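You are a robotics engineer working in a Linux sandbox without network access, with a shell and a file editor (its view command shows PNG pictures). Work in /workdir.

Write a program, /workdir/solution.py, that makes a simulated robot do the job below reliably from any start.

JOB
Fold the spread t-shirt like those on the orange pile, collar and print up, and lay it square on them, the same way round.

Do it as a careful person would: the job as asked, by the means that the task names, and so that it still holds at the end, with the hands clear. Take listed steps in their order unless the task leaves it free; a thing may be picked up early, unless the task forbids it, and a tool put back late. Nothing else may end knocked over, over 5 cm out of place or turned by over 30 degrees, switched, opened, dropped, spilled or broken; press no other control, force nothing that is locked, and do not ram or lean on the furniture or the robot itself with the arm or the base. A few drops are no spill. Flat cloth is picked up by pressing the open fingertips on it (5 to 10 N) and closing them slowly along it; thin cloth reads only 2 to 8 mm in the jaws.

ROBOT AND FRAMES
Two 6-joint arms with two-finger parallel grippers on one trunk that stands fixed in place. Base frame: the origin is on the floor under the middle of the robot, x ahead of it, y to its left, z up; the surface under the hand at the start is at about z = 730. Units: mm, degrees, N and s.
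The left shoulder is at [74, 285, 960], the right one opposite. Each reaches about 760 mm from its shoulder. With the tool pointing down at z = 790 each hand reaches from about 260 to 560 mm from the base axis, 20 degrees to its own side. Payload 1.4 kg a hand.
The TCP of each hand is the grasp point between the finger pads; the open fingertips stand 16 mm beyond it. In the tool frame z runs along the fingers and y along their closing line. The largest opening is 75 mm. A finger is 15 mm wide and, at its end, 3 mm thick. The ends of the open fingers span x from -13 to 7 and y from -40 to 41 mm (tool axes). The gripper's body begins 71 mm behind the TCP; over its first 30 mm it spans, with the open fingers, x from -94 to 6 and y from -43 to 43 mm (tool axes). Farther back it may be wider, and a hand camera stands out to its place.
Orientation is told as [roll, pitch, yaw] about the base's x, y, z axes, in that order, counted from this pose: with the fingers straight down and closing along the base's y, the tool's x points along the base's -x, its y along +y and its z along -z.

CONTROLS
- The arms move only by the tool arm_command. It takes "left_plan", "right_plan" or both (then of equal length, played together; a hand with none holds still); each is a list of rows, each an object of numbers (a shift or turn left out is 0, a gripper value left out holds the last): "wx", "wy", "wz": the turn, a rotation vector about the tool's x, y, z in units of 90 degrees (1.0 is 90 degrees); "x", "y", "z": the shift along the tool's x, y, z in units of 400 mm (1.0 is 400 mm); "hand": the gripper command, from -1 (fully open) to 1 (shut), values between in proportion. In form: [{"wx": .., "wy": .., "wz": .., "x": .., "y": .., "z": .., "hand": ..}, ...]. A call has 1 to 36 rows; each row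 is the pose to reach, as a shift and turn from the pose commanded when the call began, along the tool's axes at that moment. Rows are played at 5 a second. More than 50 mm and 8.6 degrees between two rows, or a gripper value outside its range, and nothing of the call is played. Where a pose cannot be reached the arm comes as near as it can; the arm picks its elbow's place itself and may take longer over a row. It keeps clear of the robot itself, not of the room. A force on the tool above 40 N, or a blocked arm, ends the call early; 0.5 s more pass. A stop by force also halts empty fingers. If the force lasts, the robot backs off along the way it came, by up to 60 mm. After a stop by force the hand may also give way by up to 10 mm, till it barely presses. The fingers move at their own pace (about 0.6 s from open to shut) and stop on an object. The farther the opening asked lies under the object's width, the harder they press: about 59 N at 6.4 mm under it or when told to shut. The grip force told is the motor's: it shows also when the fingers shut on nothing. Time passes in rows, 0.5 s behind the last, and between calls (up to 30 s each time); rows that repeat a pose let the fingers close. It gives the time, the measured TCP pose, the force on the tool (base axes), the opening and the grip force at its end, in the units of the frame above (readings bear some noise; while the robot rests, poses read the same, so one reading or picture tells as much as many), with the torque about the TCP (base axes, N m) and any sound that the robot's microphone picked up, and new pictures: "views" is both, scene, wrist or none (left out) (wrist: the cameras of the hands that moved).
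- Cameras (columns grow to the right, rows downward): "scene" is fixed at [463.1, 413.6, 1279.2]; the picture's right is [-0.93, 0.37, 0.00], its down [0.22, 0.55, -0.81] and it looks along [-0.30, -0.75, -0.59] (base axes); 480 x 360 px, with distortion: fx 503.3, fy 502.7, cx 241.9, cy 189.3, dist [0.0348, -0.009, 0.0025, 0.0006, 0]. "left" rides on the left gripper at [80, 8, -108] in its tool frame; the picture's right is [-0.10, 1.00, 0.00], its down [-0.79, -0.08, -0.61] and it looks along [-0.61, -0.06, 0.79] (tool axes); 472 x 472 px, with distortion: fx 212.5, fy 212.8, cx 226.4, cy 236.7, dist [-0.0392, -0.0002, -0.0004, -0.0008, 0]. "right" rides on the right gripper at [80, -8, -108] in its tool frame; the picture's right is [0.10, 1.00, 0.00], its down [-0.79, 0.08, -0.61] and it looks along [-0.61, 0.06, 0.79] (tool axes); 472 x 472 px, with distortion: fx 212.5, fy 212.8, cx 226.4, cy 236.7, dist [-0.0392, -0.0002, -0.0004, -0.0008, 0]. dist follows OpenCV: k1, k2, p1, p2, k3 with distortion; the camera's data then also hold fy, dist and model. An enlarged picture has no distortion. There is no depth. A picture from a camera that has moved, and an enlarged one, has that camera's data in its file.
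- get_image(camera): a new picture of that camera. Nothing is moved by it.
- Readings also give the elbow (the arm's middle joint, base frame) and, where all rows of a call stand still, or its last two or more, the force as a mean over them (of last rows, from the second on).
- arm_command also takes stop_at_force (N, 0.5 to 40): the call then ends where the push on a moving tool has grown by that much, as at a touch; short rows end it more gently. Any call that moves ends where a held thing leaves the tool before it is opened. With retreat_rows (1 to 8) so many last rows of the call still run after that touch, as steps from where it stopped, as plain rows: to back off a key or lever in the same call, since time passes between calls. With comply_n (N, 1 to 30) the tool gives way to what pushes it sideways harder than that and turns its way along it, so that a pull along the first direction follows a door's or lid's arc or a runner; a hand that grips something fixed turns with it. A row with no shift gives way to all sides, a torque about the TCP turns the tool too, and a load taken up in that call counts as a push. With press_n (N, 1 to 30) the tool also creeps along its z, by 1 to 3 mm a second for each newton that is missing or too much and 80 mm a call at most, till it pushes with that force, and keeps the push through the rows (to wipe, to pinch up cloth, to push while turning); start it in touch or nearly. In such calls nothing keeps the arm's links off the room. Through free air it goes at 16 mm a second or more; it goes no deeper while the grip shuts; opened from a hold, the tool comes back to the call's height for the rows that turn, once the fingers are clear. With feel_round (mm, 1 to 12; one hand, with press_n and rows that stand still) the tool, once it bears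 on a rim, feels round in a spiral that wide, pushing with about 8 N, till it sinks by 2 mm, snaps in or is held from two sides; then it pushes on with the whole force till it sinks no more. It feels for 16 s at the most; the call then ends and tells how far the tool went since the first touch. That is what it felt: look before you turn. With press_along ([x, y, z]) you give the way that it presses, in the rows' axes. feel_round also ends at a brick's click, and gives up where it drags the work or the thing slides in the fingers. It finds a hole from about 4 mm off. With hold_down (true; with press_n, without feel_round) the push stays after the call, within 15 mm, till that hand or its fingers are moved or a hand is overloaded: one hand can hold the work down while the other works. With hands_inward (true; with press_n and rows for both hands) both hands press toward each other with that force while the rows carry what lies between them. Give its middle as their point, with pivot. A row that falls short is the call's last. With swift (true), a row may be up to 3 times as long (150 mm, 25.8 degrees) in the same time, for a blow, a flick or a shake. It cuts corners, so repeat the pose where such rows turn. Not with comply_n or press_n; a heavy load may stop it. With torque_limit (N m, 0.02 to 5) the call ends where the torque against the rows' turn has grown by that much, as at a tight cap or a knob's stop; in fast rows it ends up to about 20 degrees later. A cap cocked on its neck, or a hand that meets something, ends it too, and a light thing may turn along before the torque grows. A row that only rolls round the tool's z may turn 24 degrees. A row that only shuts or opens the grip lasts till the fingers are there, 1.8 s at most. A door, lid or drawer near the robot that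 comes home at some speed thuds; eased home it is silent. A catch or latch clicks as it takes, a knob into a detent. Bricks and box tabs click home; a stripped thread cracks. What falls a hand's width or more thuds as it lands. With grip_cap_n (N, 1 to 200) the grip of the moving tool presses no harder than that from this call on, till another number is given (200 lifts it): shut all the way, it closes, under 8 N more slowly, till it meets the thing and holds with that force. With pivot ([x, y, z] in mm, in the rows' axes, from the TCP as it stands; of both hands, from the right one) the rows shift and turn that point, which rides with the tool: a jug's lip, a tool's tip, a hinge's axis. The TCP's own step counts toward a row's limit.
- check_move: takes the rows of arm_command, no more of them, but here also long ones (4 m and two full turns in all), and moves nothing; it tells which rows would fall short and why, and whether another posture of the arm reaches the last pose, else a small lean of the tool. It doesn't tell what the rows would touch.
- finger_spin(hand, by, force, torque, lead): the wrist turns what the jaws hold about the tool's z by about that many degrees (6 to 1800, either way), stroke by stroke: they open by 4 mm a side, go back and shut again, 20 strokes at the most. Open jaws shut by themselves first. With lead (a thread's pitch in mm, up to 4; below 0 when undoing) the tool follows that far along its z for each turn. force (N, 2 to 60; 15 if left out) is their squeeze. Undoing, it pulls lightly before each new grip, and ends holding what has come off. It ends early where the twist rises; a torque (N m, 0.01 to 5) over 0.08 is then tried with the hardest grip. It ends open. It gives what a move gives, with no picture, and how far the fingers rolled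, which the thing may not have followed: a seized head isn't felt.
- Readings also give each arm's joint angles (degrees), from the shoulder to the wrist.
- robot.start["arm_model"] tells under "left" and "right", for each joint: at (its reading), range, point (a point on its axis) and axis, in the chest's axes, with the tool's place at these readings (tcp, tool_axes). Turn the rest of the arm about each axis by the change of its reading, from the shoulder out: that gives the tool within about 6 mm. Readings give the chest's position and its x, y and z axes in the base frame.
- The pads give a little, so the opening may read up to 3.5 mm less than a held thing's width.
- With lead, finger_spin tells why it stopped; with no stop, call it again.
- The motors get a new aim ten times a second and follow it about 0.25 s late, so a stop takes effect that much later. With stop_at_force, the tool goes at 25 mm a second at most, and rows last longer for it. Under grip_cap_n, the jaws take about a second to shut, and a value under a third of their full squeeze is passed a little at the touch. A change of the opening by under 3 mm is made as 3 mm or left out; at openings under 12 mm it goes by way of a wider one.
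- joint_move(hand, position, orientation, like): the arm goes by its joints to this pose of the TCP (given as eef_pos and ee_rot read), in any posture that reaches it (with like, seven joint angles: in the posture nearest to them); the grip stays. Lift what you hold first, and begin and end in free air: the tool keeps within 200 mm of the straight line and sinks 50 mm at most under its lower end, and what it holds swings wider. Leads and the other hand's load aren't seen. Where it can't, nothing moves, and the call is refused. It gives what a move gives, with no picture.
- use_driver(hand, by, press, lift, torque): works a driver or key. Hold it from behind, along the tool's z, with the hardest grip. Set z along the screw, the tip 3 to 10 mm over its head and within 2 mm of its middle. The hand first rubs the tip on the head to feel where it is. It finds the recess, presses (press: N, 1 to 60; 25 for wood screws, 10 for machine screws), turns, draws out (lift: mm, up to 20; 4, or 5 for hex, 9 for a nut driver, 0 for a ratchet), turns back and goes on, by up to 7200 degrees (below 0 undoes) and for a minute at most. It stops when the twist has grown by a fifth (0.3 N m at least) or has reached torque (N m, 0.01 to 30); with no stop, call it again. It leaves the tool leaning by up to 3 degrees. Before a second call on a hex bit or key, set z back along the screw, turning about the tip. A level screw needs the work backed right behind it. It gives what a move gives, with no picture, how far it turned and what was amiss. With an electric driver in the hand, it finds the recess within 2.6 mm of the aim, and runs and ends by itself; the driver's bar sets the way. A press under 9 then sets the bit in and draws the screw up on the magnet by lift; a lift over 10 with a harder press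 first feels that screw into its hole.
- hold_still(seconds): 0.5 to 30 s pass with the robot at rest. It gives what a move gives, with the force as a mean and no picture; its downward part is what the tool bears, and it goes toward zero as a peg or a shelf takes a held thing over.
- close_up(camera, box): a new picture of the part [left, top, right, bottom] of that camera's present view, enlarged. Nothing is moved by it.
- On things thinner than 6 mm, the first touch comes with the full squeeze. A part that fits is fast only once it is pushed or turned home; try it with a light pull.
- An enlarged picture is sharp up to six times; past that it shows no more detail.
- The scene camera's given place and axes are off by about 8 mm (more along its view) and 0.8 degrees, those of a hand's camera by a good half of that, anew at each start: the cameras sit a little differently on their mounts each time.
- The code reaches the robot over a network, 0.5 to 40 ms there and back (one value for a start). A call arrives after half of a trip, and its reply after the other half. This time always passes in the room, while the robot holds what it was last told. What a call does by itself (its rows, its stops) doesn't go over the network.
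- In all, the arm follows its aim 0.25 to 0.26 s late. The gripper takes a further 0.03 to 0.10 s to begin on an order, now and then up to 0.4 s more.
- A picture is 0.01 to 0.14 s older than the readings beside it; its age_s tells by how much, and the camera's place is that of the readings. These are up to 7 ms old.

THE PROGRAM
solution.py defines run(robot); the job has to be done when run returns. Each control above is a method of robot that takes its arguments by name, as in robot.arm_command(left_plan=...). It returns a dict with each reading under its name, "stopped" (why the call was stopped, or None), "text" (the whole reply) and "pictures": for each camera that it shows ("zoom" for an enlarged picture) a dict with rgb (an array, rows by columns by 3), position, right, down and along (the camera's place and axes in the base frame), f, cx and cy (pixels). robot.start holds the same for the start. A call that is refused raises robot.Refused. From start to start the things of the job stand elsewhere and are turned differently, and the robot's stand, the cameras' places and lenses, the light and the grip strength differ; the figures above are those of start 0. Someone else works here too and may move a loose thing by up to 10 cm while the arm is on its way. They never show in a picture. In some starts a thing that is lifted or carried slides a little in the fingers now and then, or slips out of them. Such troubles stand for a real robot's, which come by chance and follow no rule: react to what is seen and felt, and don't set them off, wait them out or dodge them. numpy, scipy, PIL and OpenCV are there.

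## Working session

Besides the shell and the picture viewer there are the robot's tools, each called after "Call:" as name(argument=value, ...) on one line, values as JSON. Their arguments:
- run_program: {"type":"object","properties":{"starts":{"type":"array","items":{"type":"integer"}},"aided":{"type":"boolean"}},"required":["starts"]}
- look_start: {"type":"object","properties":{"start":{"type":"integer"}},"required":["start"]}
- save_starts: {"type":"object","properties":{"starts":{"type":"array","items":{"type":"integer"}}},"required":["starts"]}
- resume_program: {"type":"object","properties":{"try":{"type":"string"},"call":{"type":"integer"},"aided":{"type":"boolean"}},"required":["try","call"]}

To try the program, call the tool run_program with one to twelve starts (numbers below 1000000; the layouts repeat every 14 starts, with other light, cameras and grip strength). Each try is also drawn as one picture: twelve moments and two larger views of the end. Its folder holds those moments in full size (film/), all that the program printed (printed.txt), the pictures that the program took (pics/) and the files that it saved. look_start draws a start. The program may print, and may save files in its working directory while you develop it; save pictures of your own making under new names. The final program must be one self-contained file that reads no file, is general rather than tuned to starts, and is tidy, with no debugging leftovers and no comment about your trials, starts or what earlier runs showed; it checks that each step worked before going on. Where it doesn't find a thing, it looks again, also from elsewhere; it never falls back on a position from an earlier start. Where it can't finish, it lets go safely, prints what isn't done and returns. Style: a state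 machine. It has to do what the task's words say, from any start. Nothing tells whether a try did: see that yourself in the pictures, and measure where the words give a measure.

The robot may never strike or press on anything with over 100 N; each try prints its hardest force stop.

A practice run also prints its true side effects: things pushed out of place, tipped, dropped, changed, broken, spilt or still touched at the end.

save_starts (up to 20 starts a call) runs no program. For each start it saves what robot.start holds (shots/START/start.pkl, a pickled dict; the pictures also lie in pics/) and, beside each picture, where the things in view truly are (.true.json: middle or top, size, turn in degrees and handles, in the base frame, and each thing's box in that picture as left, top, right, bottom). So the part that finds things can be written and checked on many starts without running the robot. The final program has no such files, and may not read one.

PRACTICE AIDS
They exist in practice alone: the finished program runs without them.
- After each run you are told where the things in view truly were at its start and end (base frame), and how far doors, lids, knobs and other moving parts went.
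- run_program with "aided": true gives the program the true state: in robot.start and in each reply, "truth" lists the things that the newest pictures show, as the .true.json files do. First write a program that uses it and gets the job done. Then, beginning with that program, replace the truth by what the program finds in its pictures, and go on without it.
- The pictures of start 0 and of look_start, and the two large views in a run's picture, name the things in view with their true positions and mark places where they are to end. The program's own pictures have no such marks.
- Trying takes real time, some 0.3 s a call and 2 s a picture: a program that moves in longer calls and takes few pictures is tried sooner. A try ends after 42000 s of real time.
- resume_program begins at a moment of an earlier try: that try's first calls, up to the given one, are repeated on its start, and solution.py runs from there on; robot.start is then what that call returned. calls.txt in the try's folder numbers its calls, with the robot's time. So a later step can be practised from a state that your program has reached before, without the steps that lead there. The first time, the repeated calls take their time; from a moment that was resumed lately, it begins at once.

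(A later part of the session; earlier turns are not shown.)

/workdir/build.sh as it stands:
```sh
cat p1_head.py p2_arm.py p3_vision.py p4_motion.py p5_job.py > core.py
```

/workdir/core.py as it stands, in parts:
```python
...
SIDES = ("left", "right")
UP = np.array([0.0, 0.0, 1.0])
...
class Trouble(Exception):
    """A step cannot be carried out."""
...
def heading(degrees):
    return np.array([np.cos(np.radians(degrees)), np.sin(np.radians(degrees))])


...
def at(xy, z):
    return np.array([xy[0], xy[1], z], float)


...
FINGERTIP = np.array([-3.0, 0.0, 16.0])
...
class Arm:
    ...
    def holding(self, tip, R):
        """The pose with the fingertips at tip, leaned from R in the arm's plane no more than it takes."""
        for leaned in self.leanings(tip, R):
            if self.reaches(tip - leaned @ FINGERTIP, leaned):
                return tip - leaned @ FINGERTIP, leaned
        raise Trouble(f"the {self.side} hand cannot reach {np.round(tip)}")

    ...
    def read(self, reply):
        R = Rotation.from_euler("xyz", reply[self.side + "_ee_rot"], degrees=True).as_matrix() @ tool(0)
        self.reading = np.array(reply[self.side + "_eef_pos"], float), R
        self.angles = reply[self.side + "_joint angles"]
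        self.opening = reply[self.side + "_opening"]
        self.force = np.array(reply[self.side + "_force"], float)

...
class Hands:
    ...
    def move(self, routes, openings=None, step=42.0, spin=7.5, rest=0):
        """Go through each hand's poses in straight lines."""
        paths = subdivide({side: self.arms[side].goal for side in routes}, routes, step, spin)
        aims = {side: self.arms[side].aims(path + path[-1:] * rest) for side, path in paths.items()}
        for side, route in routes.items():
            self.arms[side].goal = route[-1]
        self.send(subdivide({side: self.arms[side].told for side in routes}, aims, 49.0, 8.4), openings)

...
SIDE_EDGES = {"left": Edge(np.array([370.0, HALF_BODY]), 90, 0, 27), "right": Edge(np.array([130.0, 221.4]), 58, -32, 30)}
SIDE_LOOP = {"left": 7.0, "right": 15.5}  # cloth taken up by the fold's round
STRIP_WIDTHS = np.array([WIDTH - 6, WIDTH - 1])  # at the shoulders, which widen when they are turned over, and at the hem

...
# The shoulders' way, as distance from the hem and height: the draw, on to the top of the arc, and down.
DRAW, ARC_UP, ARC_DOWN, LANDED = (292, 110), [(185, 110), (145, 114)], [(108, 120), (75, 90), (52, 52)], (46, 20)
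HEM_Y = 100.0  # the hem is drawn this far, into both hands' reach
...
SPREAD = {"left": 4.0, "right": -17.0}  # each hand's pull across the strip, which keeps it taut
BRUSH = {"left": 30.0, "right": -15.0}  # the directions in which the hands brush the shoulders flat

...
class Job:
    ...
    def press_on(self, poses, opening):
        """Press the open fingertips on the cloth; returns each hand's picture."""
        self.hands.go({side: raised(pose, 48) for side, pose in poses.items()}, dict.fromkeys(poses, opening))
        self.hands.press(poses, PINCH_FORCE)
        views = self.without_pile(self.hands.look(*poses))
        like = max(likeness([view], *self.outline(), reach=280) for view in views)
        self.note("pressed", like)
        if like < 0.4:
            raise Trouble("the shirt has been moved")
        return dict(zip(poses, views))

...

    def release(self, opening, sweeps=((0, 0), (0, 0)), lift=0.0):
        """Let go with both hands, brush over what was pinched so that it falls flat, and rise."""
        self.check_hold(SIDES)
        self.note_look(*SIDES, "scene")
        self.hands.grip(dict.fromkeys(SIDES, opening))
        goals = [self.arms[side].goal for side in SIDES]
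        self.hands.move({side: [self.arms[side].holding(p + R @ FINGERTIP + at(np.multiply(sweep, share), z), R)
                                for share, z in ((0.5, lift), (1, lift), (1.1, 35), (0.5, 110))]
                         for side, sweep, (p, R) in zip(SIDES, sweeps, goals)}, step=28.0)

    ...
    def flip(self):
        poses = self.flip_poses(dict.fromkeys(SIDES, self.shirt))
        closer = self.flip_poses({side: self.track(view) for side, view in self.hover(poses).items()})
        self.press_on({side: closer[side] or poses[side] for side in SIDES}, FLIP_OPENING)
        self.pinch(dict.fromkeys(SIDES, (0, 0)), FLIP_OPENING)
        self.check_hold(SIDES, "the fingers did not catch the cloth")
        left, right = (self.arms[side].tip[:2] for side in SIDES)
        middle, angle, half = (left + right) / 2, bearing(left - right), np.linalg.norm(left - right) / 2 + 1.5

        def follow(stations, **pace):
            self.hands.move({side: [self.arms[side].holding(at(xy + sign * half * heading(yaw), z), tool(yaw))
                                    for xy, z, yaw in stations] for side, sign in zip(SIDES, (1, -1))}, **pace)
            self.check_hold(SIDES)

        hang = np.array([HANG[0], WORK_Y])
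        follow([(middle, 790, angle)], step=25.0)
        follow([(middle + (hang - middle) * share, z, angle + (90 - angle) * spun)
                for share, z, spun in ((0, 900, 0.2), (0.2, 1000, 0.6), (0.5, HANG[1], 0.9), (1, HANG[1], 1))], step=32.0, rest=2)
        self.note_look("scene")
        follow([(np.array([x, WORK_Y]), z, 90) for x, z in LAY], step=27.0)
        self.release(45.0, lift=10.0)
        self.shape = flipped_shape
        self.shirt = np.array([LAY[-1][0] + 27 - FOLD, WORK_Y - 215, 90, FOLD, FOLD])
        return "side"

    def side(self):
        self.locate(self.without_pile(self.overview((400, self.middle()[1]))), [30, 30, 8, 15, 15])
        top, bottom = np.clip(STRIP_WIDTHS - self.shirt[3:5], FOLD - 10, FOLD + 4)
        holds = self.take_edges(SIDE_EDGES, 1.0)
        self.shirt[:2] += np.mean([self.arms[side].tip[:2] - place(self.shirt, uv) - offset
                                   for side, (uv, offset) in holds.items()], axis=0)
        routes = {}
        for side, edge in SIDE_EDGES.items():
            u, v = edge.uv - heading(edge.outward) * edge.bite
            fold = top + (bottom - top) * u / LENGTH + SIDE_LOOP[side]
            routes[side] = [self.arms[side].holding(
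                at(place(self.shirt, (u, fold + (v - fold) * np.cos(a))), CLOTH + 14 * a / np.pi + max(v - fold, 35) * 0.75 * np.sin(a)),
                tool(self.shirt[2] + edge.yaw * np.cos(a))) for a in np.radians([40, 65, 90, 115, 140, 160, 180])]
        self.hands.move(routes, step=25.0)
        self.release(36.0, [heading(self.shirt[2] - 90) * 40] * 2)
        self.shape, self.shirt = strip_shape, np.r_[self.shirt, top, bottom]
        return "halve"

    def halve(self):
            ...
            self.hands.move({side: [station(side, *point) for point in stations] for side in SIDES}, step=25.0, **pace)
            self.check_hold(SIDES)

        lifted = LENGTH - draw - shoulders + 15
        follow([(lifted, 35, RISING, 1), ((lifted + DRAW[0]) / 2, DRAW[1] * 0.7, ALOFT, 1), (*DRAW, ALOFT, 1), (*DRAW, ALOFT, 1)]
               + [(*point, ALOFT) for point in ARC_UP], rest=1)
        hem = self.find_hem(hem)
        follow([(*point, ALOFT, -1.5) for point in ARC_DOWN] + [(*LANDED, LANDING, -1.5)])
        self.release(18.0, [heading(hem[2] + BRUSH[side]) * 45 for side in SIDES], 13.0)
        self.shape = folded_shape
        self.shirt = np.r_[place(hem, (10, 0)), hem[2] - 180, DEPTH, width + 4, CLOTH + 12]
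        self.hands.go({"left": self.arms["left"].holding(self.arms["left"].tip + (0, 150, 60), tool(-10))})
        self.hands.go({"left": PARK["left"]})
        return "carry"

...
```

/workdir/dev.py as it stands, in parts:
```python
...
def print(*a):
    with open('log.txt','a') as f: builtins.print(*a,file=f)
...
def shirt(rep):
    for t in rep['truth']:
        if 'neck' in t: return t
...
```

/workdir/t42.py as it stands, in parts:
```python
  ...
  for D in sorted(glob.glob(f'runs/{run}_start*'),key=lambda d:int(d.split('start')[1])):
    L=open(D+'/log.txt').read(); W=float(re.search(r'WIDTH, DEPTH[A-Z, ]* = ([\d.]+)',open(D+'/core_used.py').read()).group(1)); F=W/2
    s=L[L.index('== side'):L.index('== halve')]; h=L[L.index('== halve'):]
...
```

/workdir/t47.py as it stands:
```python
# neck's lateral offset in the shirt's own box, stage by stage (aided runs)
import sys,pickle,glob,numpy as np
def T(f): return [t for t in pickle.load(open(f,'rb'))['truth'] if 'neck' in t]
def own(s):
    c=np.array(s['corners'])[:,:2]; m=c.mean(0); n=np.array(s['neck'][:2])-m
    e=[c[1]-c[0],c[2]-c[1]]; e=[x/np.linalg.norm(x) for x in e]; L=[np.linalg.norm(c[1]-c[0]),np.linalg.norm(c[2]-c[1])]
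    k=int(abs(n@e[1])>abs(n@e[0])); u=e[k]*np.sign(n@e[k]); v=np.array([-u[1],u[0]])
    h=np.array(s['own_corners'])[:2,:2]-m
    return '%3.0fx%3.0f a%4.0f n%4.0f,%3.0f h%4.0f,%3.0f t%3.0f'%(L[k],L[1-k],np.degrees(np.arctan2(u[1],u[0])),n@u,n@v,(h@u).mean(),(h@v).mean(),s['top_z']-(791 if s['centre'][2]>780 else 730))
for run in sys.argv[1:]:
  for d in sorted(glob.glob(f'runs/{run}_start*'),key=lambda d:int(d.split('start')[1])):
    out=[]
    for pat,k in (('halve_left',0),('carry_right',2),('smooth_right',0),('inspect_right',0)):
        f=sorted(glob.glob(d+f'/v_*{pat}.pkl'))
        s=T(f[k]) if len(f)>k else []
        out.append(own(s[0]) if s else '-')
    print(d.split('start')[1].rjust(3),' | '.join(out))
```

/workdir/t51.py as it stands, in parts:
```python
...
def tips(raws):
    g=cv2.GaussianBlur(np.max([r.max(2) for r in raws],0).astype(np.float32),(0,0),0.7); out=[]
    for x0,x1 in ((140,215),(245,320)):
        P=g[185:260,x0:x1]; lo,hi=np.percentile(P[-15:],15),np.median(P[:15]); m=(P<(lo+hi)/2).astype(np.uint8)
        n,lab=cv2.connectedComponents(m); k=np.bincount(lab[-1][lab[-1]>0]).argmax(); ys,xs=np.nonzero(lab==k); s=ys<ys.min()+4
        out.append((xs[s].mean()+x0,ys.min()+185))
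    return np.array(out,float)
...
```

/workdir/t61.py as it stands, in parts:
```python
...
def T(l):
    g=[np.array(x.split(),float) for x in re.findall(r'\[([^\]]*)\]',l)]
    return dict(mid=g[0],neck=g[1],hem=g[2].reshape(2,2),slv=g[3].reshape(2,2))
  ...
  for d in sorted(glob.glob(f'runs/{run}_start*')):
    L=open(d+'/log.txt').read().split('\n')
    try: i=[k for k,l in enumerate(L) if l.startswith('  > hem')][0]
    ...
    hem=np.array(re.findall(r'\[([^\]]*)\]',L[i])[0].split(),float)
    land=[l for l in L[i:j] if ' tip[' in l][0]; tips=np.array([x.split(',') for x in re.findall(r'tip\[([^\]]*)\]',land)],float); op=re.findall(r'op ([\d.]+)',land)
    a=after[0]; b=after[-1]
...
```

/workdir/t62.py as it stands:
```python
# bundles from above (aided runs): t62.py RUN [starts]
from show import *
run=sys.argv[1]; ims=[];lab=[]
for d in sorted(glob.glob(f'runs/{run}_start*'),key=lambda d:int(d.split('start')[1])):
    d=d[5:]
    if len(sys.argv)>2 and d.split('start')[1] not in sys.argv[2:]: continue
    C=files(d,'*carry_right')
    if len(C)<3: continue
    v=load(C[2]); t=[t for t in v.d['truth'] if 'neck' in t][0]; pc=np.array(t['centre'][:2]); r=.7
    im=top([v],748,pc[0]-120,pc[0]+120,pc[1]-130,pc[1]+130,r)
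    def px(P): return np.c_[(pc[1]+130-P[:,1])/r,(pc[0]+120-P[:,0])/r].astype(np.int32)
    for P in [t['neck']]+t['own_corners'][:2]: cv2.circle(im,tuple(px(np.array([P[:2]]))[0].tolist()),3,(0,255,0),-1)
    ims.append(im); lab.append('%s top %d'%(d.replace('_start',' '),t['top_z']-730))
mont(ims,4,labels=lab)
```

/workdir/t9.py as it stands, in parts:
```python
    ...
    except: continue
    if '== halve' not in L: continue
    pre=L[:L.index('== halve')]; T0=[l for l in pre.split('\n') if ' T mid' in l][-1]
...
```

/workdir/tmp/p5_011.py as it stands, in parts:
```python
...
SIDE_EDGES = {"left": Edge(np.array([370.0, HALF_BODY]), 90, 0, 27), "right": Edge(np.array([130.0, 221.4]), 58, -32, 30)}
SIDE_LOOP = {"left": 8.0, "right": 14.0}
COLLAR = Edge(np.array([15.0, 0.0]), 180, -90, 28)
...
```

```bash
cd /workdir && cat > t64.py <<'EOF'
# side fold: drag and width error: t64.py RUN...
import sys,glob,re,numpy as np
np.set_printoptions(precision=0,suppress=True,linewidth=200)
def G(l): return [np.array(x.replace(',',' ').split(),float) for x in re.findall(r'\[([^\]]*)\]',l)]
rows=[]
for run in sys.argv[1:]:
  for d in sorted(glob.glob(f'runs/{run}_start*')):
    L=open(d+'/log.txt').read().split('\n')
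    try: i=[k for k,l in enumerate(L) if l.startswith('== side')][-1]; j=[k for k,l in enumerate(L) if k>i and l.startswith('== halve')][0]
    except IndexError: continue
    a=G([l for l in L[i:j] if 'located' in l][0])[0]; b=G([l for l in L[j:] if 'located' in l][0])[0]
    calls=[k for k in range(i,j) if L[k].startswith('  #')]
    def T(k): return G([l for l in L[:k] if ' T mid' in l][-1])
    land=calls[-3]; t0,t1=T(calls[-2]),T(j); tips=[np.array(x.split(','),float) for x in re.findall(r'tip\[([^\]]*)\]',L[land])]; op=re.findall(r'op ([\d.]+)',L[land])
    src=open(d+'/core_used.py').read(); w=(164,169) if 'STRIP_WIDTHS' in src else (170,170)
    tgt=np.clip(np.array(w)-a[3:5],75,89)
    rows.append([t1[1][0]-t0[1][0],*(b[5:7]-tgt),*(b[3:5]+b[5:7]),tips[1][2]])
    print(d[5:],'neck drag %3.0f'%rows[-1][0],'slv-neck %3.0f -> %3.0f'%(t0[3][2]-t0[1][0],t1[3][2]-t1[1][0]),'z',tips[0][2],tips[1][2],'op',*op,'target',tgt,'err',b[5:7]-tgt,'first',b[3:5]-a[3:5],'W',b[3:5]+b[5:7])
r=np.array(rows); print(r.mean(0),r.std(0)); np.set_printoptions(precision=2); print(np.corrcoef(r.T))
EOF
python t64.py 067 068 069
```

```text
067_start160 neck drag  17 slv-neck  21 ->  43 z 747.0 748.0 op 2.7 3.4 target [81. 75.] err [-2. 10.] first [ 3. -5.] W [165. 179.]
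067_start161 neck drag   0 slv-neck  22 ->  34 z 747.0 748.0 op 2.6 2.6 target [75. 75.] err [12. -1.] first [-3.  0.] W [174. 173.]
067_start162 neck drag  35 slv-neck  20 ->  27 z 747.0 750.0 op 2.3 2.5 target [75. 89.] err [8. 7.] first [-2. -2.] W [172. 170.]
067_start163 neck drag   0 slv-neck  26 ->  46 z 745.0 748.0 op 3.3 2.2 target [75. 88.] err [5. 1.] first [-1.  1.] W [169. 171.]
067_start164 neck drag  33 slv-neck   4 ->  10 z 747.0 750.0 op 3.0 2.2 target [88. 81.] err [13.  1.] first [ 7. -5.] W [184. 165.]
067_start165 neck drag   0 slv-neck  22 ->  48 z 747.0 747.0 op 2.1 2.3 target [77. 84.] err [ 5. -4.] first [ 3. -4.] W [172. 162.]
067_start166 neck drag  12 slv-neck   8 ->  39 z 747.0 745.0 op 2.0 3.0 target [81. 88.] err [ 2. -2.] first [-1.  2.] W [165. 168.]
067_start167 neck drag   0 slv-neck  24 ->  55 z 747.0 749.0 op 2.0 2.9 target [75. 82.] err [-1. -6.] first [1. 1.] W [166. 164.]
067_start168 neck drag  27 slv-neck  36 ->  41 z 745.0 749.0 op 2.3 2.6 target [75. 78.] err [-7. -4.] first [4. 2.] W [161. 167.]
067_start169 neck drag   0 slv-neck  12 ->  30 z 745.0 748.0 op 2.2 2.6 target [83. 79.] err [1. 1.] first [3. 5.] W [168. 175.]
067_start170 neck drag   1 slv-neck  17 ->  51 z 747.0 746.0 op 2.9 2.6 target [80. 89.] err [-8. -1.] first [-1.  4.] W [154. 169.]
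067_start171 neck drag   0 slv-neck   3 ->  28 z 748.0 746.0 op 2.3 2.3 target [89. 81.] err [0. 2.] first [1. 4.] W [164. 175.]
068_start160 neck drag   0 slv-neck  13 ->  55 z 747.0 747.0 op 2.4 4.1 target [76. 85.] err [1. 8.] first [ 2. -1.] W [167. 176.]
068_start161 neck drag   0 slv-neck  22 ->  43 z 747.0 750.0 op 2.6 2.6 target [80. 77.] err [ 7. 16.] first [-1. -5.] W [170. 180.]
068_start162 neck drag  35 slv-neck  23 ->  27 z 748.0 748.0 op 2.9 2.7 target [75. 89.] err [8. 8.] first [-1. -6.] W [177. 169.]
068_start163 neck drag   0 slv-neck  28 ->  47 z 745.0 748.0 op 2.2 2.2 target [75. 79.] err [ 4. -2.] first [2. 2.] W [169. 169.]
068_start164 neck drag  35 slv-neck  13 ->   3 z 746.0 750.0 op 2.5 2.2 target [88. 81.] err [9. 2.] first [ 9. -2.] W [182. 168.]
068_start165 neck drag  16 slv-neck  31 ->  49 z 748.0 748.0 op 1.9 2.1 target [76. 75.] err [3. 8.] first [ 2. -4.] W [169. 173.]
068_start166 neck drag  -1 slv-neck  19 ->  38 z 748.0 748.0 op 2.3 2.3 target [81. 85.] err [2. 4.] first [-3.  0.] W [163. 173.]
068_start167 neck drag  37 slv-neck  31 ->  47 z 747.0 745.0 op 2.0 2.9 target [75. 78.] err [-3.  5.] first [ 2. -3.] W [164. 171.]
068_start168 neck drag  37 slv-neck  15 ->  36 z 746.0 749.0 op 2.3 2.6 target [82. 82.] err [-10.  -1.] first [4. 5.] W [158. 174.]
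068_start169 neck drag   1 slv-neck  13 ->  30 z 747.0 746.0 op 2.0 2.2 target [82. 75.] err [1. 6.] first [0. 2.] W [165. 177.]
068_start170 neck drag  37 slv-neck   8 ->  32 z 747.0 741.0 op 2.6 2.2 target [81. 82.] err [-9.  2.] first [-2. -4.] W [154. 167.]
068_start171 neck drag   0 slv-neck  -1 ->  32 z 748.0 750.0 op 2.3 2.3 target [89. 86.] err [ 3. -1.] first [1. 2.] W [168. 170.]
069_start148 neck drag  25 slv-neck  12 ->  51 z 748.0 747.0 op 2.7 2.3 target [78. 86.] err [-5.  4.] first [4. 1.] W [163. 174.]
069_start149 neck drag   0 slv-neck  21 ->  55 z 745.0 746.0 op 3.2 2.9 target [75. 86.] err [ 7. -6.] first [-0. -6.] W [173. 158.]
069_start150 neck drag   0 slv-neck   4 ->  26 z 746.0 750.0 op 3.6 3.3 target [82. 85.] err [11. -1.] first [ 7. -5.] W [182. 163.]
069_start151 neck drag   0 slv-neck   1 ->  23 z 747.0 752.0 op 2.9 2.6 target [86. 87.] err [9. 7.] first [ 0. -4.] W [174. 172.]
069_start152 neck drag   9 slv-neck  23 ->  44 z 746.0 749.0 op 2.0 3.5 target [75. 87.] err [-3.  6.] first [-0.  1.] W [162. 176.]
069_start153 neck drag  39 slv-neck  37 ->  37 z 748.0 748.0 op 2.7 4.2 target [79. 79.] err [3. 6.] first [ 5. -5.] W [172. 170.]
069_start154 neck drag  35 slv-neck  22 ->  19 z 745.0 750.0 op 2.2 2.2 target [78. 87.] err [ 0. 10.] first [ 2. -2.] W [167. 177.]
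069_start155 neck drag   3 slv-neck  15 ->  36 z 746.0 749.0 op 2.4 2.2 target [81. 88.] err [5. 8.] first [ 1. -4.] W [170. 174.]
069_start156 neck drag  20 slv-neck  27 ->  44 z 745.0 749.0 op 3.6 4.2 target [85. 75.] err [-10.  -2.] first [-1.  2.] W [153. 172.]
069_start157 neck drag  24 slv-neck  19 ->  47 z 747.0 747.0 op 2.0 3.8 target [82. 81.] err [-3. 17.] first [ 3. -5.] W [164. 182.]
069_start158 neck drag   0 slv-neck  24 ->  54 z 748.0 741.0 op 2.0 2.7 target [80. 75.] err [-11.  15.] first [-0. -4.] W [153. 186.]
069_start159 neck drag   0 slv-neck  23 ->  51 z 747.0 747.0 op 2.5 2.7 target [76. 84.] err [-4.  1.] first [2. 6.] W [162. 177.]
[ 13.   1.   3. 167. 172. 748.] [15.  6.  6.  7.  6.  2.]
[[ 1.   -0.15  0.15  0.03 -0.07  0.03]
 [-0.15  1.   -0.05  0.94 -0.37  0.51]
 [ 0.15 -0.05  1.   -0.06  0.78 -0.07]
 [ 0.03  0.94 -0.06  1.   -0.42  0.56]
 [-0.07 -0.37  0.78 -0.42  1.   -0.15]
 [ 0.03  0.51 -0.07  0.56 -0.15  1.  ]]
```

```bash
cd /workdir && python - <<'EOF'
s=open('p5_job.py').read()
def rep(a,b):
    global s
    assert s.count(a)==1,(a,s.count(a)); s=s.replace(a,b)
rep('[(185, 110), (145, 114)], [(108, 120), (75, 90), (52, 52)], (46, 20)','[(185, 110), (143, 114)], [(104, 120), (70, 90), (47, 52)], (40, 20)')
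rep('BRUSH = {"left": 30.0, "right": -15.0}  # the directions in which the hands brush the shoulders flat',
    'BRUSH = {"left": (30.0, 12.0), "right": (-15.0, 17.0)}  # the direction and lift with which each hand brushes its shoulder flat')
rep('self.release(18.0, [heading(hem[2] + BRUSH[side]) * 45 for side in SIDES], 13.0)',
    'self.release(18.0, {side: at(heading(hem[2] + outward) * 45, lift) for side, (outward, lift) in BRUSH.items()})')
rep('self.release(36.0, [heading(self.shirt[2] - 90) * 40] * 2)',
    'self.release(36.0, {side: at(heading(self.shirt[2] - 90) * 40, lift) for side, lift in zip(SIDES, (0, 9))})')
rep('self.release(45.0, lift=10.0)','self.release(45.0, dict.fromkeys(SIDES, UP * 10))')
rep('def release(self, opening, sweeps=((0, 0), (0, 0)), lift=0.0):','def release(self, opening, sweeps):')
rep('''        goals = [self.arms[side].goal for side in SIDES]
        self.hands.move({side: [self.arms[side].holding(p + R @ FINGERTIP + at(np.multiply(sweep, share), z), R)
                                for share, z in ((0.5, lift), (1, lift), (1.1, 35), (0.5, 110))]
                         for side, sweep, (p, R) in zip(SIDES, sweeps, goals)}, step=28.0)''',
'''        routes = {}
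        for side, sweep in sweeps.items():
            p, R = self.arms[side].goal
            routes[side] = [self.arms[side].holding(p + R @ FINGERTIP + at(sweep * share, z), R)
                            for share, z in ((0.5, sweep[2]), (1, sweep[2]), (1.1, 35), (0.5, 110))]
        self.hands.move(routes, step=28.0)''')
rep('''        if like < 0.4:
            raise Trouble("the shirt has been moved")
        return dict(zip(poses, views))''','''        if like < 0.4 and not any(arm.holds for arm in self.arms.values()):
            raise Trouble("the shirt has been moved")
        return dict(zip(poses, views))''')
rep('"right": 15.5}','"right": 14.0}')
open('p5_job.py','w').write(s)
EOF
sh build.sh && cp core.py tmp/core_070.py && timeout 500 python mock.py q 2>&1 | grep -v Done | head -5; cp tmp/sol_053.py solution.py
```

```text
0 t=190 calls 124 pics 45 survey:46 shift:160 flip:75 side:54 halve:34 carry:301 lay:536 smooth:536 inspect:533
1 t=201 calls 133 pics 45 survey:62 shift:170 flip:80 side:55 halve:35 carry:296 lay:471 smooth:483 inspect:528
2 t=199 calls 131 pics 45 survey:48 shift:163 flip:84 side:59 halve:32 carry:296 lay:496 smooth:454 inspect:467
3 t=198 calls 130 pics 45 survey:73 shift:173 flip:75 side:57 halve:39 carry:298 lay:497 smooth:498 inspect:513
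4 t=201 calls 131 pics 45 survey:47 shift:163 flip:69 side:55 halve:39 carry:304 lay:494 smooth:499 inspect:533
```

Call:
run_program(starts=[148,149,150,151,153,155,156,157,158,161,166,168], aided=true)

```text
start 148: the program ran to its end; ended at 225 s after 189 calls; force stops 0; side effects: none; picture: runs/070_start148/film.png
truly, at the start (base frame, mm): orange t-shirt middle [467.0, -4.0, 732.0], its own corners (two of the hem, then the upper outer ends) [[635.0, -195.0, 732.0], [700.0, 99.0, 732.0], [418.0, 242.0, 733.0], [319.0, -207.0, 733.0]], the middle of its top edge [291.0, 35.0, 732.0], 100% lying open; folded orange t-shirt middle [362.0, -421.0, 781.0], turned -90.0 degrees; folded orange t-shirt middle [368.0, -423.0, 760.0], turned -89.0 degrees; folded orange t-shirt middle [362.0, -418.0, 740.0], turned -91.0 degrees
truly, at the end (base frame, mm): orange t-shirt middle [353.0, -421.0, 802.0], its own corners (two of the hem, then the upper outer ends) [[440.0, -399.0, 801.0], [444.0, -452.0, 799.0], [397.0, -391.0, 804.0], [383.0, -432.0, 798.0]], the middle of its top edge [438.0, -423.0, 797.0], 28% lying open; folded orange t-shirt middle [362.0, -421.0, 781.0], turned -90.0 degrees; folded orange t-shirt middle [368.0, -423.0, 760.0], turned -89.0 degrees; folded orange t-shirt middle [362.0, -418.0, 740.0], turned -91.0 degrees
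Done: the shirt lies on the pile, its size off by 14 mm and its edges by up to 13 mm
end None t=225 real=1448

start 149: the program ran to its end; ended at 201 s after 175 calls; force stops 0; side effects: none; picture: runs/070_start149/film.png
truly, at the start (base frame, mm): orange t-shirt middle [432.0, -45.0, 732.0], its own corners (two of the hem, then the upper outer ends) [[616.0, -221.0, 732.0], [655.0, 78.0, 733.0], [362.0, 197.0, 733.0], [302.0, -260.0, 733.0]], the middle of its top edge [254.0, -21.0, 732.0], 100% lying open; folded orange t-shirt middle [312.0, -471.0, 781.0], turned -90.0 degrees; folded orange t-shirt middle [318.0, -473.0, 760.0], turned -89.0 degrees; folded orange t-shirt middle [312.0, -468.0, 740.0], turned -91.0 degrees
truly, at the end (base frame, mm): orange t-shirt middle [302.0, -475.0, 802.0], its own corners (two of the hem, then the upper outer ends) [[386.0, -462.0, 807.0], [385.0, -520.0, 798.0], [360.0, -451.0, 805.0], [291.0, -456.0, 797.0]], the middle of its top edge [391.0, -482.0, 809.0], 29% lying open; folded orange t-shirt middle [311.0, -473.0, 781.0], turned -91.0 degrees; folded orange t-shirt middle [317.0, -475.0, 760.0], turned -90.0 degrees; folded orange t-shirt middle [311.0, -469.0, 740.0], turned -92.0 degrees
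Done: the shirt lies on the pile, its size off by 18 mm and its edges by up to 16 mm
end None t=201 real=1236

start 150: the program ran to its end; ended at 211 s after 181 calls; force stops 0; side effects: none; picture: runs/070_start150/film.png
truly, at the start (base frame, mm): orange t-shirt middle [481.0, -89.0, 732.0], its own corners (two of the hem, then the upper outer ends) [[695.0, -227.0, 732.0], [677.0, 73.0, 732.0], [366.0, 134.0, 733.0], [394.0, -325.0, 733.0]], the middle of its top edge [301.0, -100.0, 732.0], 100% lying open; folded orange t-shirt middle [362.0, -521.0, 781.0], turned -90.0 degrees; folded orange t-shirt middle [368.0, -523.0, 760.0], turned -89.0 degrees; folded orange t-shirt middle [362.0, -518.0, 740.0], turned -91.0 degrees
truly, at the end (base frame, mm): orange t-shirt middle [347.0, -525.0, 802.0], its own corners (two of the hem, then the upper outer ends) [[454.0, -505.0, 805.0], [452.0, -566.0, 801.0], [376.0, -506.0, 812.0], [376.0, -515.0, 798.0]], the middle of its top edge [418.0, -536.0, 797.0], 31% lying open; folded orange t-shirt middle [359.0, -524.0, 781.0], turned -91.0 degrees; folded orange t-shirt middle [365.0, -526.0, 760.0], turned -90.0 degrees; folded orange t-shirt middle [359.0, -520.0, 740.0], turned -93.0 degrees
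Done: the shirt lies on the pile, its size off by 18 mm and its edges by up to 16 mm
end None t=211 real=1371

start 151: the program ran to its end; ended at 224 s after 188 calls; force stops 0; side effects: none; picture: runs/070_start151/film.png
truly, at the start (base frame, mm): orange t-shirt middle [479.0, 92.0, 732.0], its own corners (two of the hem, then the upper outer ends) [[618.0, -120.0, 732.0], [723.0, 162.0, 732.0], [465.0, 344.0, 733.0], [303.0, -88.0, 733.0]], the middle of its top edge [310.0, 156.0, 732.0], 100% lying open; folded orange t-shirt middle [362.0, -371.0, 781.0], turned -90.0 degrees; folded orange t-shirt middle [368.0, -373.0, 760.0], turned -89.0 degrees; folded orange t-shirt middle [362.0, -368.0, 740.0], turned -91.0 degrees
truly, at the end (base frame, mm): orange t-shirt middle [355.0, -373.0, 802.0], its own corners (two of the hem, then the upper outer ends) [[446.0, -323.0, 802.0], [448.0, -399.0, 798.0], [399.0, -338.0, 802.0], [378.0, -392.0, 796.0]], the middle of its top edge [444.0, -360.0, 799.0], 28% lying open; folded orange t-shirt middle [362.0, -371.0, 781.0], turned -90.0 degrees; folded orange t-shirt middle [368.0, -373.0, 760.0], turned -89.0 degrees; folded orange t-shirt middle [362.0, -368.0, 740.0], turned -91.0 degrees
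Done: the shirt lies on the pile, its size off by 12 mm and its edges by up to 15 mm
end None t=224 real=1379

start 153: the program ran to its end; ended at 209 s after 177 calls; force stops 0; side effects: none; picture: runs/070_start153/film.png
truly, at the start (base frame, mm): orange t-shirt middle [374.0, -90.0, 732.0], its own corners (two of the hem, then the upper outer ends) [[575.0, -247.0, 732.0], [584.0, 54.0, 732.0], [280.0, 143.0, 733.0], [266.0, -317.0, 733.0]], the middle of its top edge [194.0, -85.0, 732.0], 100% lying open; folded orange t-shirt middle [312.0, -471.0, 781.0], turned -90.0 degrees; folded orange t-shirt middle [318.0, -473.0, 760.0], turned -89.0 degrees; folded orange t-shirt middle [312.0, -468.0, 740.0], turned -91.0 degrees
truly, at the end (base frame, mm): orange t-shirt middle [320.0, -472.0, 801.0], its own corners (two of the hem, then the upper outer ends) [[417.0, -452.0, 798.0], [403.0, -503.0, 797.0], [386.0, -492.0, 799.0], [339.0, -465.0, 796.0]], the middle of its top edge [402.0, -501.0, 800.0], 31% lying open; folded orange t-shirt middle [312.0, -471.0, 781.0], turned -90.0 degrees; folded orange t-shirt middle [318.0, -473.0, 760.0], turned -89.0 degrees; folded orange t-shirt middle [312.0, -468.0, 740.0], turned -91.0 degrees
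Done: the shirt lies on the pile, its size off by 24 mm and its edges by up to 24 mm
end None t=209 real=1364

start 155: the program ran to its end; ended at 218 s after 193 calls; force stops 0; side effects: none; picture: runs/070_start155/film.png
truly, at the start (base frame, mm): orange t-shirt middle [494.0, 42.0, 732.0], its own corners (two of the hem, then the upper outer ends) [[702.0, -105.0, 732.0], [697.0, 196.0, 732.0], [389.0, 270.0, 733.0], [397.0, -190.0, 733.0]], the middle of its top edge [314.0, 39.0, 732.0], 100% lying open; folded orange t-shirt middle [412.0, -371.0, 781.0], turned -90.0 degrees; folded orange t-shirt middle [418.0, -373.0, 760.0], turned -89.0 degrees; folded orange t-shirt middle [412.0, -368.0, 740.0], turned -91.0 degrees
truly, at the end (base frame, mm): orange t-shirt middle [391.0, -374.0, 802.0], its own corners (two of the hem, then the upper outer ends) [[493.0, -347.0, 802.0], [483.0, -417.0, 798.0], [430.0, -347.0, 803.0], [371.0, -366.0, 796.0]], the middle of its top edge [477.0, -387.0, 797.0], 28% lying open; folded orange t-shirt middle [412.0, -371.0, 781.0], turned -90.0 degrees; folded orange t-shirt middle [418.0, -373.0, 760.0], turned -89.0 degrees; folded orange t-shirt middle [412.0, -368.0, 740.0], turned -91.0 degrees
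Done: the shirt lies on the pile, its size off by 13 mm and its edges by up to 17 mm
end None t=218 real=1466

start 156: the program ran to its end; ended at 216 s after 188 calls; force stops 0; side effects: none; picture: runs/070_start156/film.png
truly, at the start (base frame, mm): orange t-shirt middle [397.0, 90.0, 732.0], its own corners (two of the hem, then the upper outer ends) [[622.0, -29.0, 732.0], [578.0, 269.0, 732.0], [264.0, 303.0, 733.0], [331.0, -152.0, 733.0]], the middle of its top edge [219.0, 64.0, 732.0], 100% lying open; folded orange t-shirt middle [312.0, -321.0, 781.0], turned -90.0 degrees; folded orange t-shirt middle [318.0, -323.0, 760.0], turned -89.0 degrees; folded orange t-shirt middle [312.0, -318.0, 740.0], turned -91.0 degrees
truly, at the end (base frame, mm): orange t-shirt middle [304.0, -328.0, 802.0], its own corners (two of the hem, then the upper outer ends) [[399.0, -310.0, 801.0], [401.0, -368.0, 798.0], [325.0, -279.0, 811.0], [297.0, -310.0, 798.0]], the middle of its top edge [389.0, -330.0, 797.0], 28% lying open; folded orange t-shirt middle [312.0, -321.0, 781.0], turned -90.0 degrees; folded orange t-shirt middle [318.0, -323.0, 760.0], turned -89.0 degrees; folded orange t-shirt middle [312.0, -318.0, 740.0], turned -91.0 degrees
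Done: the shirt lies on the pile, its size off by 7 mm and its edges by up to 8 mm
end None t=216 real=1433

start 157: the program ran to its end; ended at 201 s after 177 calls; force stops 0; side effects: none; picture: runs/070_start157/film.png
truly, at the start (base frame, mm): orange t-shirt middle [526.0, 87.0, 732.0], its own corners (two of the hem, then the upper outer ends) [[709.0, -90.0, 732.0], [750.0, 209.0, 732.0], [458.0, 329.0, 733.0], [395.0, -127.0, 733.0]], the middle of its top edge [348.0, 112.0, 732.0], 100% lying open; folded orange t-shirt middle [412.0, -321.0, 781.0], turned -90.0 degrees; folded orange t-shirt middle [418.0, -323.0, 760.0], turned -89.0 degrees; folded orange t-shirt middle [412.0, -318.0, 740.0], turned -91.0 degrees
truly, at the end (base frame, mm): orange t-shirt middle [401.0, -322.0, 801.0], its own corners (two of the hem, then the upper outer ends) [[503.0, -278.0, 801.0], [488.0, -367.0, 798.0], [446.0, -301.0, 798.0], [419.0, -331.0, 795.0]], the middle of its top edge [482.0, -320.0, 799.0], 30% lying open; folded orange t-shirt middle [412.0, -321.0, 781.0], turned -90.0 degrees; folded orange t-shirt middle [418.0, -323.0, 760.0], turned -89.0 degrees; folded orange t-shirt middle [412.0, -318.0, 740.0], turned -91.0 degrees
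Done: the shirt lies on the pile, its size off by 16 mm and its edges by up to 17 mm
end None t=201 real=1297

start 158: the program ran to its end; ended at 213 s after 182 calls; force stops 0; side effects: none; picture: runs/070_start158/film.png
truly, at the start (base frame, mm): orange t-shirt middle [416.0, -57.0, 732.0], its own corners (two of the hem, then the upper outer ends) [[636.0, -185.0, 732.0], [604.0, 115.0, 733.0], [291.0, 162.0, 733.0], [340.0, -296.0, 733.0]], the middle of its top edge [237.0, -76.0, 732.0], 100% lying open; folded orange t-shirt middle [312.0, -471.0, 781.0], turned -90.0 degrees; folded orange t-shirt middle [318.0, -473.0, 760.0], turned -89.0 degrees; folded orange t-shirt middle [312.0, -468.0, 740.0], turned -91.0 degrees
truly, at the end (base frame, mm): orange t-shirt middle [312.0, -463.0, 802.0], its own corners (two of the hem, then the upper outer ends) [[417.0, -430.0, 799.0], [400.0, -516.0, 798.0], [355.0, -439.0, 801.0], [301.0, -416.0, 806.0]], the middle of its top edge [397.0, -473.0, 797.0], 29% lying open; folded orange t-shirt middle [311.0, -466.0, 781.0], turned -91.0 degrees; folded orange t-shirt middle [318.0, -468.0, 760.0], turned -90.0 degrees; folded orange t-shirt middle [312.0, -463.0, 740.0], turned -92.0 degrees
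Done: the shirt lies on the pile, its size off by 14 mm and its edges by up to 23 mm
end None t=213 real=1343

start 161: the program ran to its end; ended at 201 s after 176 calls; force stops 0; side effects: none; picture: runs/070_start161/film.png
truly, at the start (base frame, mm): orange t-shirt middle [429.0, 78.0, 732.0], its own corners (two of the hem, then the upper outer ends) [[627.0, -81.0, 732.0], [641.0, 219.0, 732.0], [338.0, 312.0, 733.0], [318.0, -148.0, 733.0]], the middle of its top edge [249.0, 86.0, 732.0], 100% lying open; folded orange t-shirt middle [312.0, -371.0, 781.0], turned -90.0 degrees; folded orange t-shirt middle [318.0, -373.0, 760.0], turned -89.0 degrees; folded orange t-shirt middle [312.0, -368.0, 740.0], turned -91.0 degrees
truly, at the end (base frame, mm): orange t-shirt middle [312.0, -381.0, 802.0], its own corners (two of the hem, then the upper outer ends) [[409.0, -347.0, 800.0], [407.0, -436.0, 797.0], [360.0, -360.0, 803.0], [286.0, -339.0, 801.0]], the middle of its top edge [396.0, -388.0, 796.0], 29% lying open; folded orange t-shirt middle [312.0, -371.0, 781.0], turned -90.0 degrees; folded orange t-shirt middle [318.0, -373.0, 760.0], turned -89.0 degrees; folded orange t-shirt middle [312.0, -368.0, 740.0], turned -91.0 degrees
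Done: the shirt lies on the pile, its size off by 15 mm and its edges by up to 15 mm
end None t=201 real=1181

start 166: the program ran to its end; ended at 206 s after 180 calls; force stops 0; side effects: none; picture: runs/070_start166/film.png
truly, at the start (base frame, mm): orange t-shirt middle [428.0, 1.0, 732.0], its own corners (two of the hem, then the upper outer ends) [[590.0, -195.0, 732.0], [664.0, 97.0, 732.0], [387.0, 249.0, 733.0], [274.0, -197.0, 733.0]], the middle of its top edge [254.0, 45.0, 732.0], 100% lying open; folded orange t-shirt middle [312.0, -421.0, 781.0], turned -90.0 degrees; folded orange t-shirt middle [318.0, -423.0, 760.0], turned -89.0 degrees; folded orange t-shirt middle [312.0, -418.0, 740.0], turned -91.0 degrees
truly, at the end (base frame, mm): orange t-shirt middle [308.0, -426.0, 802.0], its own corners (two of the hem, then the upper outer ends) [[403.0, -376.0, 803.0], [402.0, -466.0, 798.0], [352.0, -387.0, 802.0], [327.0, -420.0, 796.0]], the middle of its top edge [388.0, -437.0, 796.0], 29% lying open; folded orange t-shirt middle [312.0, -421.0, 781.0], turned -90.0 degrees
Done: the shirt lies on the pile, its size off by 17 mm and its edges by up to 14 mm
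end None t=206 real=1290

start 168: the program ran to its end; ended at 198 s after 172 calls; force stops 0; side effects: none; picture: runs/070_start168/film.png
truly, at the start (base frame, mm): orange t-shirt middle [420.0, -46.0, 732.0], its own corners (two of the hem, then the upper outer ends) [[610.0, -215.0, 732.0], [639.0, 84.0, 733.0], [342.0, 193.0, 733.0], [297.0, -265.0, 733.0]], the middle of its top edge [241.0, -28.0, 732.0], 100% lying open; folded orange t-shirt middle [312.0, -521.0, 781.0], turned -90.0 degrees; folded orange t-shirt middle [318.0, -523.0, 760.0], turned -89.0 degrees; folded orange t-shirt middle [312.0, -518.0, 740.0], turned -91.0 degrees
truly, at the end (base frame, mm): orange t-shirt middle [309.0, -517.0, 801.0], its own corners (two of the hem, then the upper outer ends) [[418.0, -494.0, 798.0], [408.0, -562.0, 801.0], [346.0, -485.0, 807.0], [346.0, -507.0, 803.0]], the middle of its top edge [383.0, -512.0, 796.0], 30% lying open; folded orange t-shirt middle [312.0, -521.0, 781.0], turned -90.0 degrees; folded orange t-shirt middle [318.0, -523.0, 760.0], turned -89.0 degrees; folded orange t-shirt middle [312.0, -518.0, 740.0], turned -91.0 degrees
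Done: the shirt lies on the pile, its size off by 19 mm and its edges by up to 21 mm
end None t=198 real=1257
```

```bash
cd /workdir && cp tmp/sol_048.py solution.py; python t64.py 070 | head -13; python t61.py 070; python t47.py 070; python t62.py 070; cp tmp/a.png tmp/b.png; python t48.py 070
```

```text
070_start148 neck drag  25 slv-neck  25 ->  44 z 749.0 746.0 op 2.0 3.8 target [76. 86.] err [-3. -1.] first [ 4. -3.] W [165. 165.]
070_start149 neck drag   0 slv-neck  23 ->  45 z 746.0 747.0 op 2.5 2.2 target [76. 89.] err [ 9. -0.] first [-2. -2.] W [170. 166.]
070_start150 neck drag  13 slv-neck  22 ->  41 z 745.0 748.0 op 3.6 3.6 target [82. 84.] err [6. 1.] first [ 7. -5.] W [176. 165.]
070_start151 neck drag   0 slv-neck  19 ->  64 z 747.0 747.0 op 2.6 3.5 target [79. 89.] err [-12.   7.] first [0. 6.] W [153. 182.]
070_start153 neck drag   2 slv-neck  27 ->  52 z 747.0 749.0 op 2.1 3.4 target [79. 79.] err [0. 2.] first [ 5. -2.] W [169. 170.]
070_start155 neck drag  19 slv-neck  14 ->  39 z 747.0 748.0 op 3.0 3.0 target [82. 87.] err [2. 3.] first [ 3. -1.] W [168. 171.]
070_start156 neck drag   0 slv-neck  16 ->  48 z 745.0 748.0 op 2.7 2.4 target [81. 85.] err [-6. -4.] first [-2. -3.] W [156. 162.]
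070_start157 neck drag   0 slv-neck  18 ->  54 z 749.0 746.0 op 2.0 2.8 target [80. 82.] err [-4. 13.] first [ 2. -2.] W [163. 180.]
070_start158 neck drag   0 slv-neck  32 ->  48 z 748.0 745.0 op 1.8 2.4 target [80. 75.] err [-10.  11.] first [ 4. -8.] W [158. 178.]
070_start161 neck drag   0 slv-neck   2 ->  32 z 746.0 750.0 op 2.6 3.3 target [85. 75.] err [4. 9.] first [ 3. -4.] W [171. 178.]
070_start166 neck drag   0 slv-neck  19 ->  42 z 748.0 751.0 op 2.0 3.0 target [81. 85.] err [-4. 10.] first [-1.  2.] W [159. 181.]
070_start168 neck drag  34 slv-neck  30 ->  49 z 746.0 747.0 op 2.3 2.3 target [75. 89.] err [-15.  -0.] first [ 3. -0.] W [152. 169.]
[  8.  -3.   4. 163. 172. 748.] [12.  7.  5.  8.  7.  2.]
070_start148 grips u 40 37 v  43 -69 op 3.2 3.8 hemfit [499.  90.  92.] -true [ 7. -1.] tips-hem [-51. -36.  70. -41.] drag [ 0. -2.  0.  0.] rel [-1.  2.  0.  0.] neck-hem [0. 5.]
070_start149 grips u 38 37 v  67 -61 op 3.6 3.2 hemfit [456. 102.  93.] -true [-8.  8.] tips-hem [-72. -36.  74. -46.] drag [ 2. -4. -1.  0.] rel [ 1.  6. -2.  2.] neck-hem [-12.  20.]
070_start150 grips u 35 41 v  66 -66 op 3.6 3.6 hemfit [476.  99.  86.] -true [4. 3.] tips-hem [-74. -25.  74. -57.] drag [ 6. 10.  3.  3.] rel [2. 0. 0. 1.] neck-hem [ -0. -12.]
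070_start151 grips u 36 36 v  46 -59 op 2.6 2.9 hemfit [504. 102.  87.] -true [10.  8.] tips-hem [-57. -28.  61. -50.] drag [6. 0. 1. 1.] rel [-5.  5. -2.  1.] neck-hem [-2. 12.]
070_start153 grips u 38 41 v  59 -65 op 2.9 4.0 hemfit [510.  93.  84.] -true [ 2. 15.] tips-hem [-68. -24.  64. -54.] drag [ 2.  0. -2.  2.] rel [-3.  5.  1.  7.] neck-hem [23.  8.]
070_start155 grips u 54 36 v  40 -63 op 2.7 2.7 hemfit [500. 101.  89.] -true [12. -5.] tips-hem [-46. -39.  76. -39.] drag [ 1. -1.  1.  0.] rel [-2.  5.  0.  3.] neck-hem [12. -2.]
070_start156 grips u 42 37 v  55 -55 op 1.8 2.7 hemfit [491. 107.  93.] -true [3. 5.] tips-hem [-65. -38.  68. -43.] drag [ 3. -1. -2.  2.] rel [ 7.  2. -1.  2.] neck-hem [-4. -9.]
070_start157 grips u 40 35 v  49 -61 op 3.8 3.2 hemfit [460. 102.  98.] -true [17.  2.] tips-hem [-55. -40.  71. -38.] drag [-5. -2. -4.  1.] rel [-2.  1.  3.  3.] neck-hem [4. 6.]
070_start158 grips u 33 37 v  52 -62 op 2.1 2.9 hemfit [476. 102.  92.] -true [-4. -5.] tips-hem [-66. -32.  64. -47.] drag [-2. -2. -2.  2.] rel [-3.  4.  1.  3.] neck-hem [4. 4.]
070_start161 grips u 36 38 v  68 -53 op 3.0 2.6 hemfit [489.  96.  91.] -true [-1. -2.] tips-hem [-70. -31.  70. -47.] drag [ 2.  1. -2.  1.] rel [1. 0. 1. 2.] neck-hem [  0. -19.]
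070_start166 grips u 34 34 v  55 -54 op 2.6 2.6 hemfit [493.  97.  92.] -true [ 12. -10.] tips-hem [-56. -35.  61. -44.] drag [ 0. -3. -3.  1.] rel [-5.  3. -3.  2.] neck-hem [19. -9.]
070_start168 grips u 36 39 v  40 -68 op 2.6 2.9 hemfit [469.  96. 100.] -true [11. -4.] tips-hem [-52. -38.  70. -36.] drag [ 4. 12.  1.  4.] rel [-1.  0.  1.  1.] neck-hem [-8. -6.]
148 368x149 a -86 n 190, -8 h-181, -5 t 30 | 166x169 a  94 n  84, -1 h  79, -1 t 47 | 166x163 a   0 n  79, -2 h  83, -2 t 48 | 167x165 a   1 n  79,  1 h  83, -2 t 38
149 375x168 a -94 n 192,  3 h-182, -7 t 40 | 179x172 a  97 n  98,  4 h  76, -6 t 37 | 162x167 a  -4 n  90,  4 h  82,  0 t 46 | 182x168 a  -6 n  87, 11 h  82,  1 t 45
150 374x163 a -94 n 193,  4 h-181, -5 t 25 | 172x166 a  81 n  74,  1 h  85,  3 t 38 | 195x164 a  -4 n  59, -2 h  91,  3 t 37 | 196x167 a  -6 n  57,  0 h  92,  4 t 31
151 371x125 a -93 n 186, -0 h-185,-22 t 30 | 170x173 a  87 n  96, 12 h  85, 10 t 42 | 177x180 a  -1 n  88, 11 h  89, 13 t 45 | 178x183 a   0 n  86, 14 h  88, 13 t 42
153 372x160 a -94 n 191,  1 h-180, -1 t 25 | 163x164 a  71 n  92, 16 h  77, 35 t 47 | 177x207 a  -8 n  89,-13 h  92, 14 t 42 | 179x205 a  -8 n  88,-11 h  92, 14 t 31
155 374x153 a -89 n 192,  3 h-186, -6 t 24 | 164x170 a  94 n  79,-13 h  82, -1 t 46 | 186x171 a  -5 n  78, -6 h  88,  1 t 36 | 186x172 a  -6 n  79, -4 h  89,  2 t 34
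156 380x136 a -92 n 191,  7 h-183,-14 t 26 | 158x167 a  95 n  70,  6 h  79,  2 t 45 | 183x161 a  -5 n  74,  9 h  86, -0 t 40 | 183x164 a  -4 n  75,  9 h  87,  1 t 37
157 367x136 a -90 n 188, -7 h-186,-20 t 28 | 163x176 a 100 n  88,  6 h  82, 11 t 39 | 190x182 a  -2 n  73, -1 h  88,  4 t 47 | 187x185 a  -2 n  75,  7 h  89,  5 t 33
158 366x153 a -92 n 193,  3 h-179,-11 t 27 | 166x166 a  92 n  86,  6 h  82, 10 t 48 | 181x182 a  -1 n  80, -6 h  89, -1 t 40 | 183x184 a  -3 n  78, -1 h  89, -0 t 33
161 368x158 a -90 n 190,  7 h-181, -5 t 29 | 163x171 a  91 n  66,  3 h  85,  3 t 41 | 179x177 a  -3 n  78, -4 h  87, -2 t 47 | 181x179 a  -4 n  75,  4 h  88,  1 t 46
166 378x142 a -91 n 189, 12 h-185,-17 t 26 | 177x184 a  98 n  68,-15 h  80,  2 t 40 | 168x176 a  -0 n  71,-11 h  86,  9 t 47 | 167x178 a  -1 n  72, -6 h  86, 11 t 40
168 375x130 a -86 n 188, -2 h-191,-18 t 31 | 166x174 a  93 n  79, 16 h  85,  8 t 39 | 193x169 a  -3 n  64, 14 h  93,  4 t 45 | 194x169 a  -4 n  61, 19 h  92,  5 t 42
```

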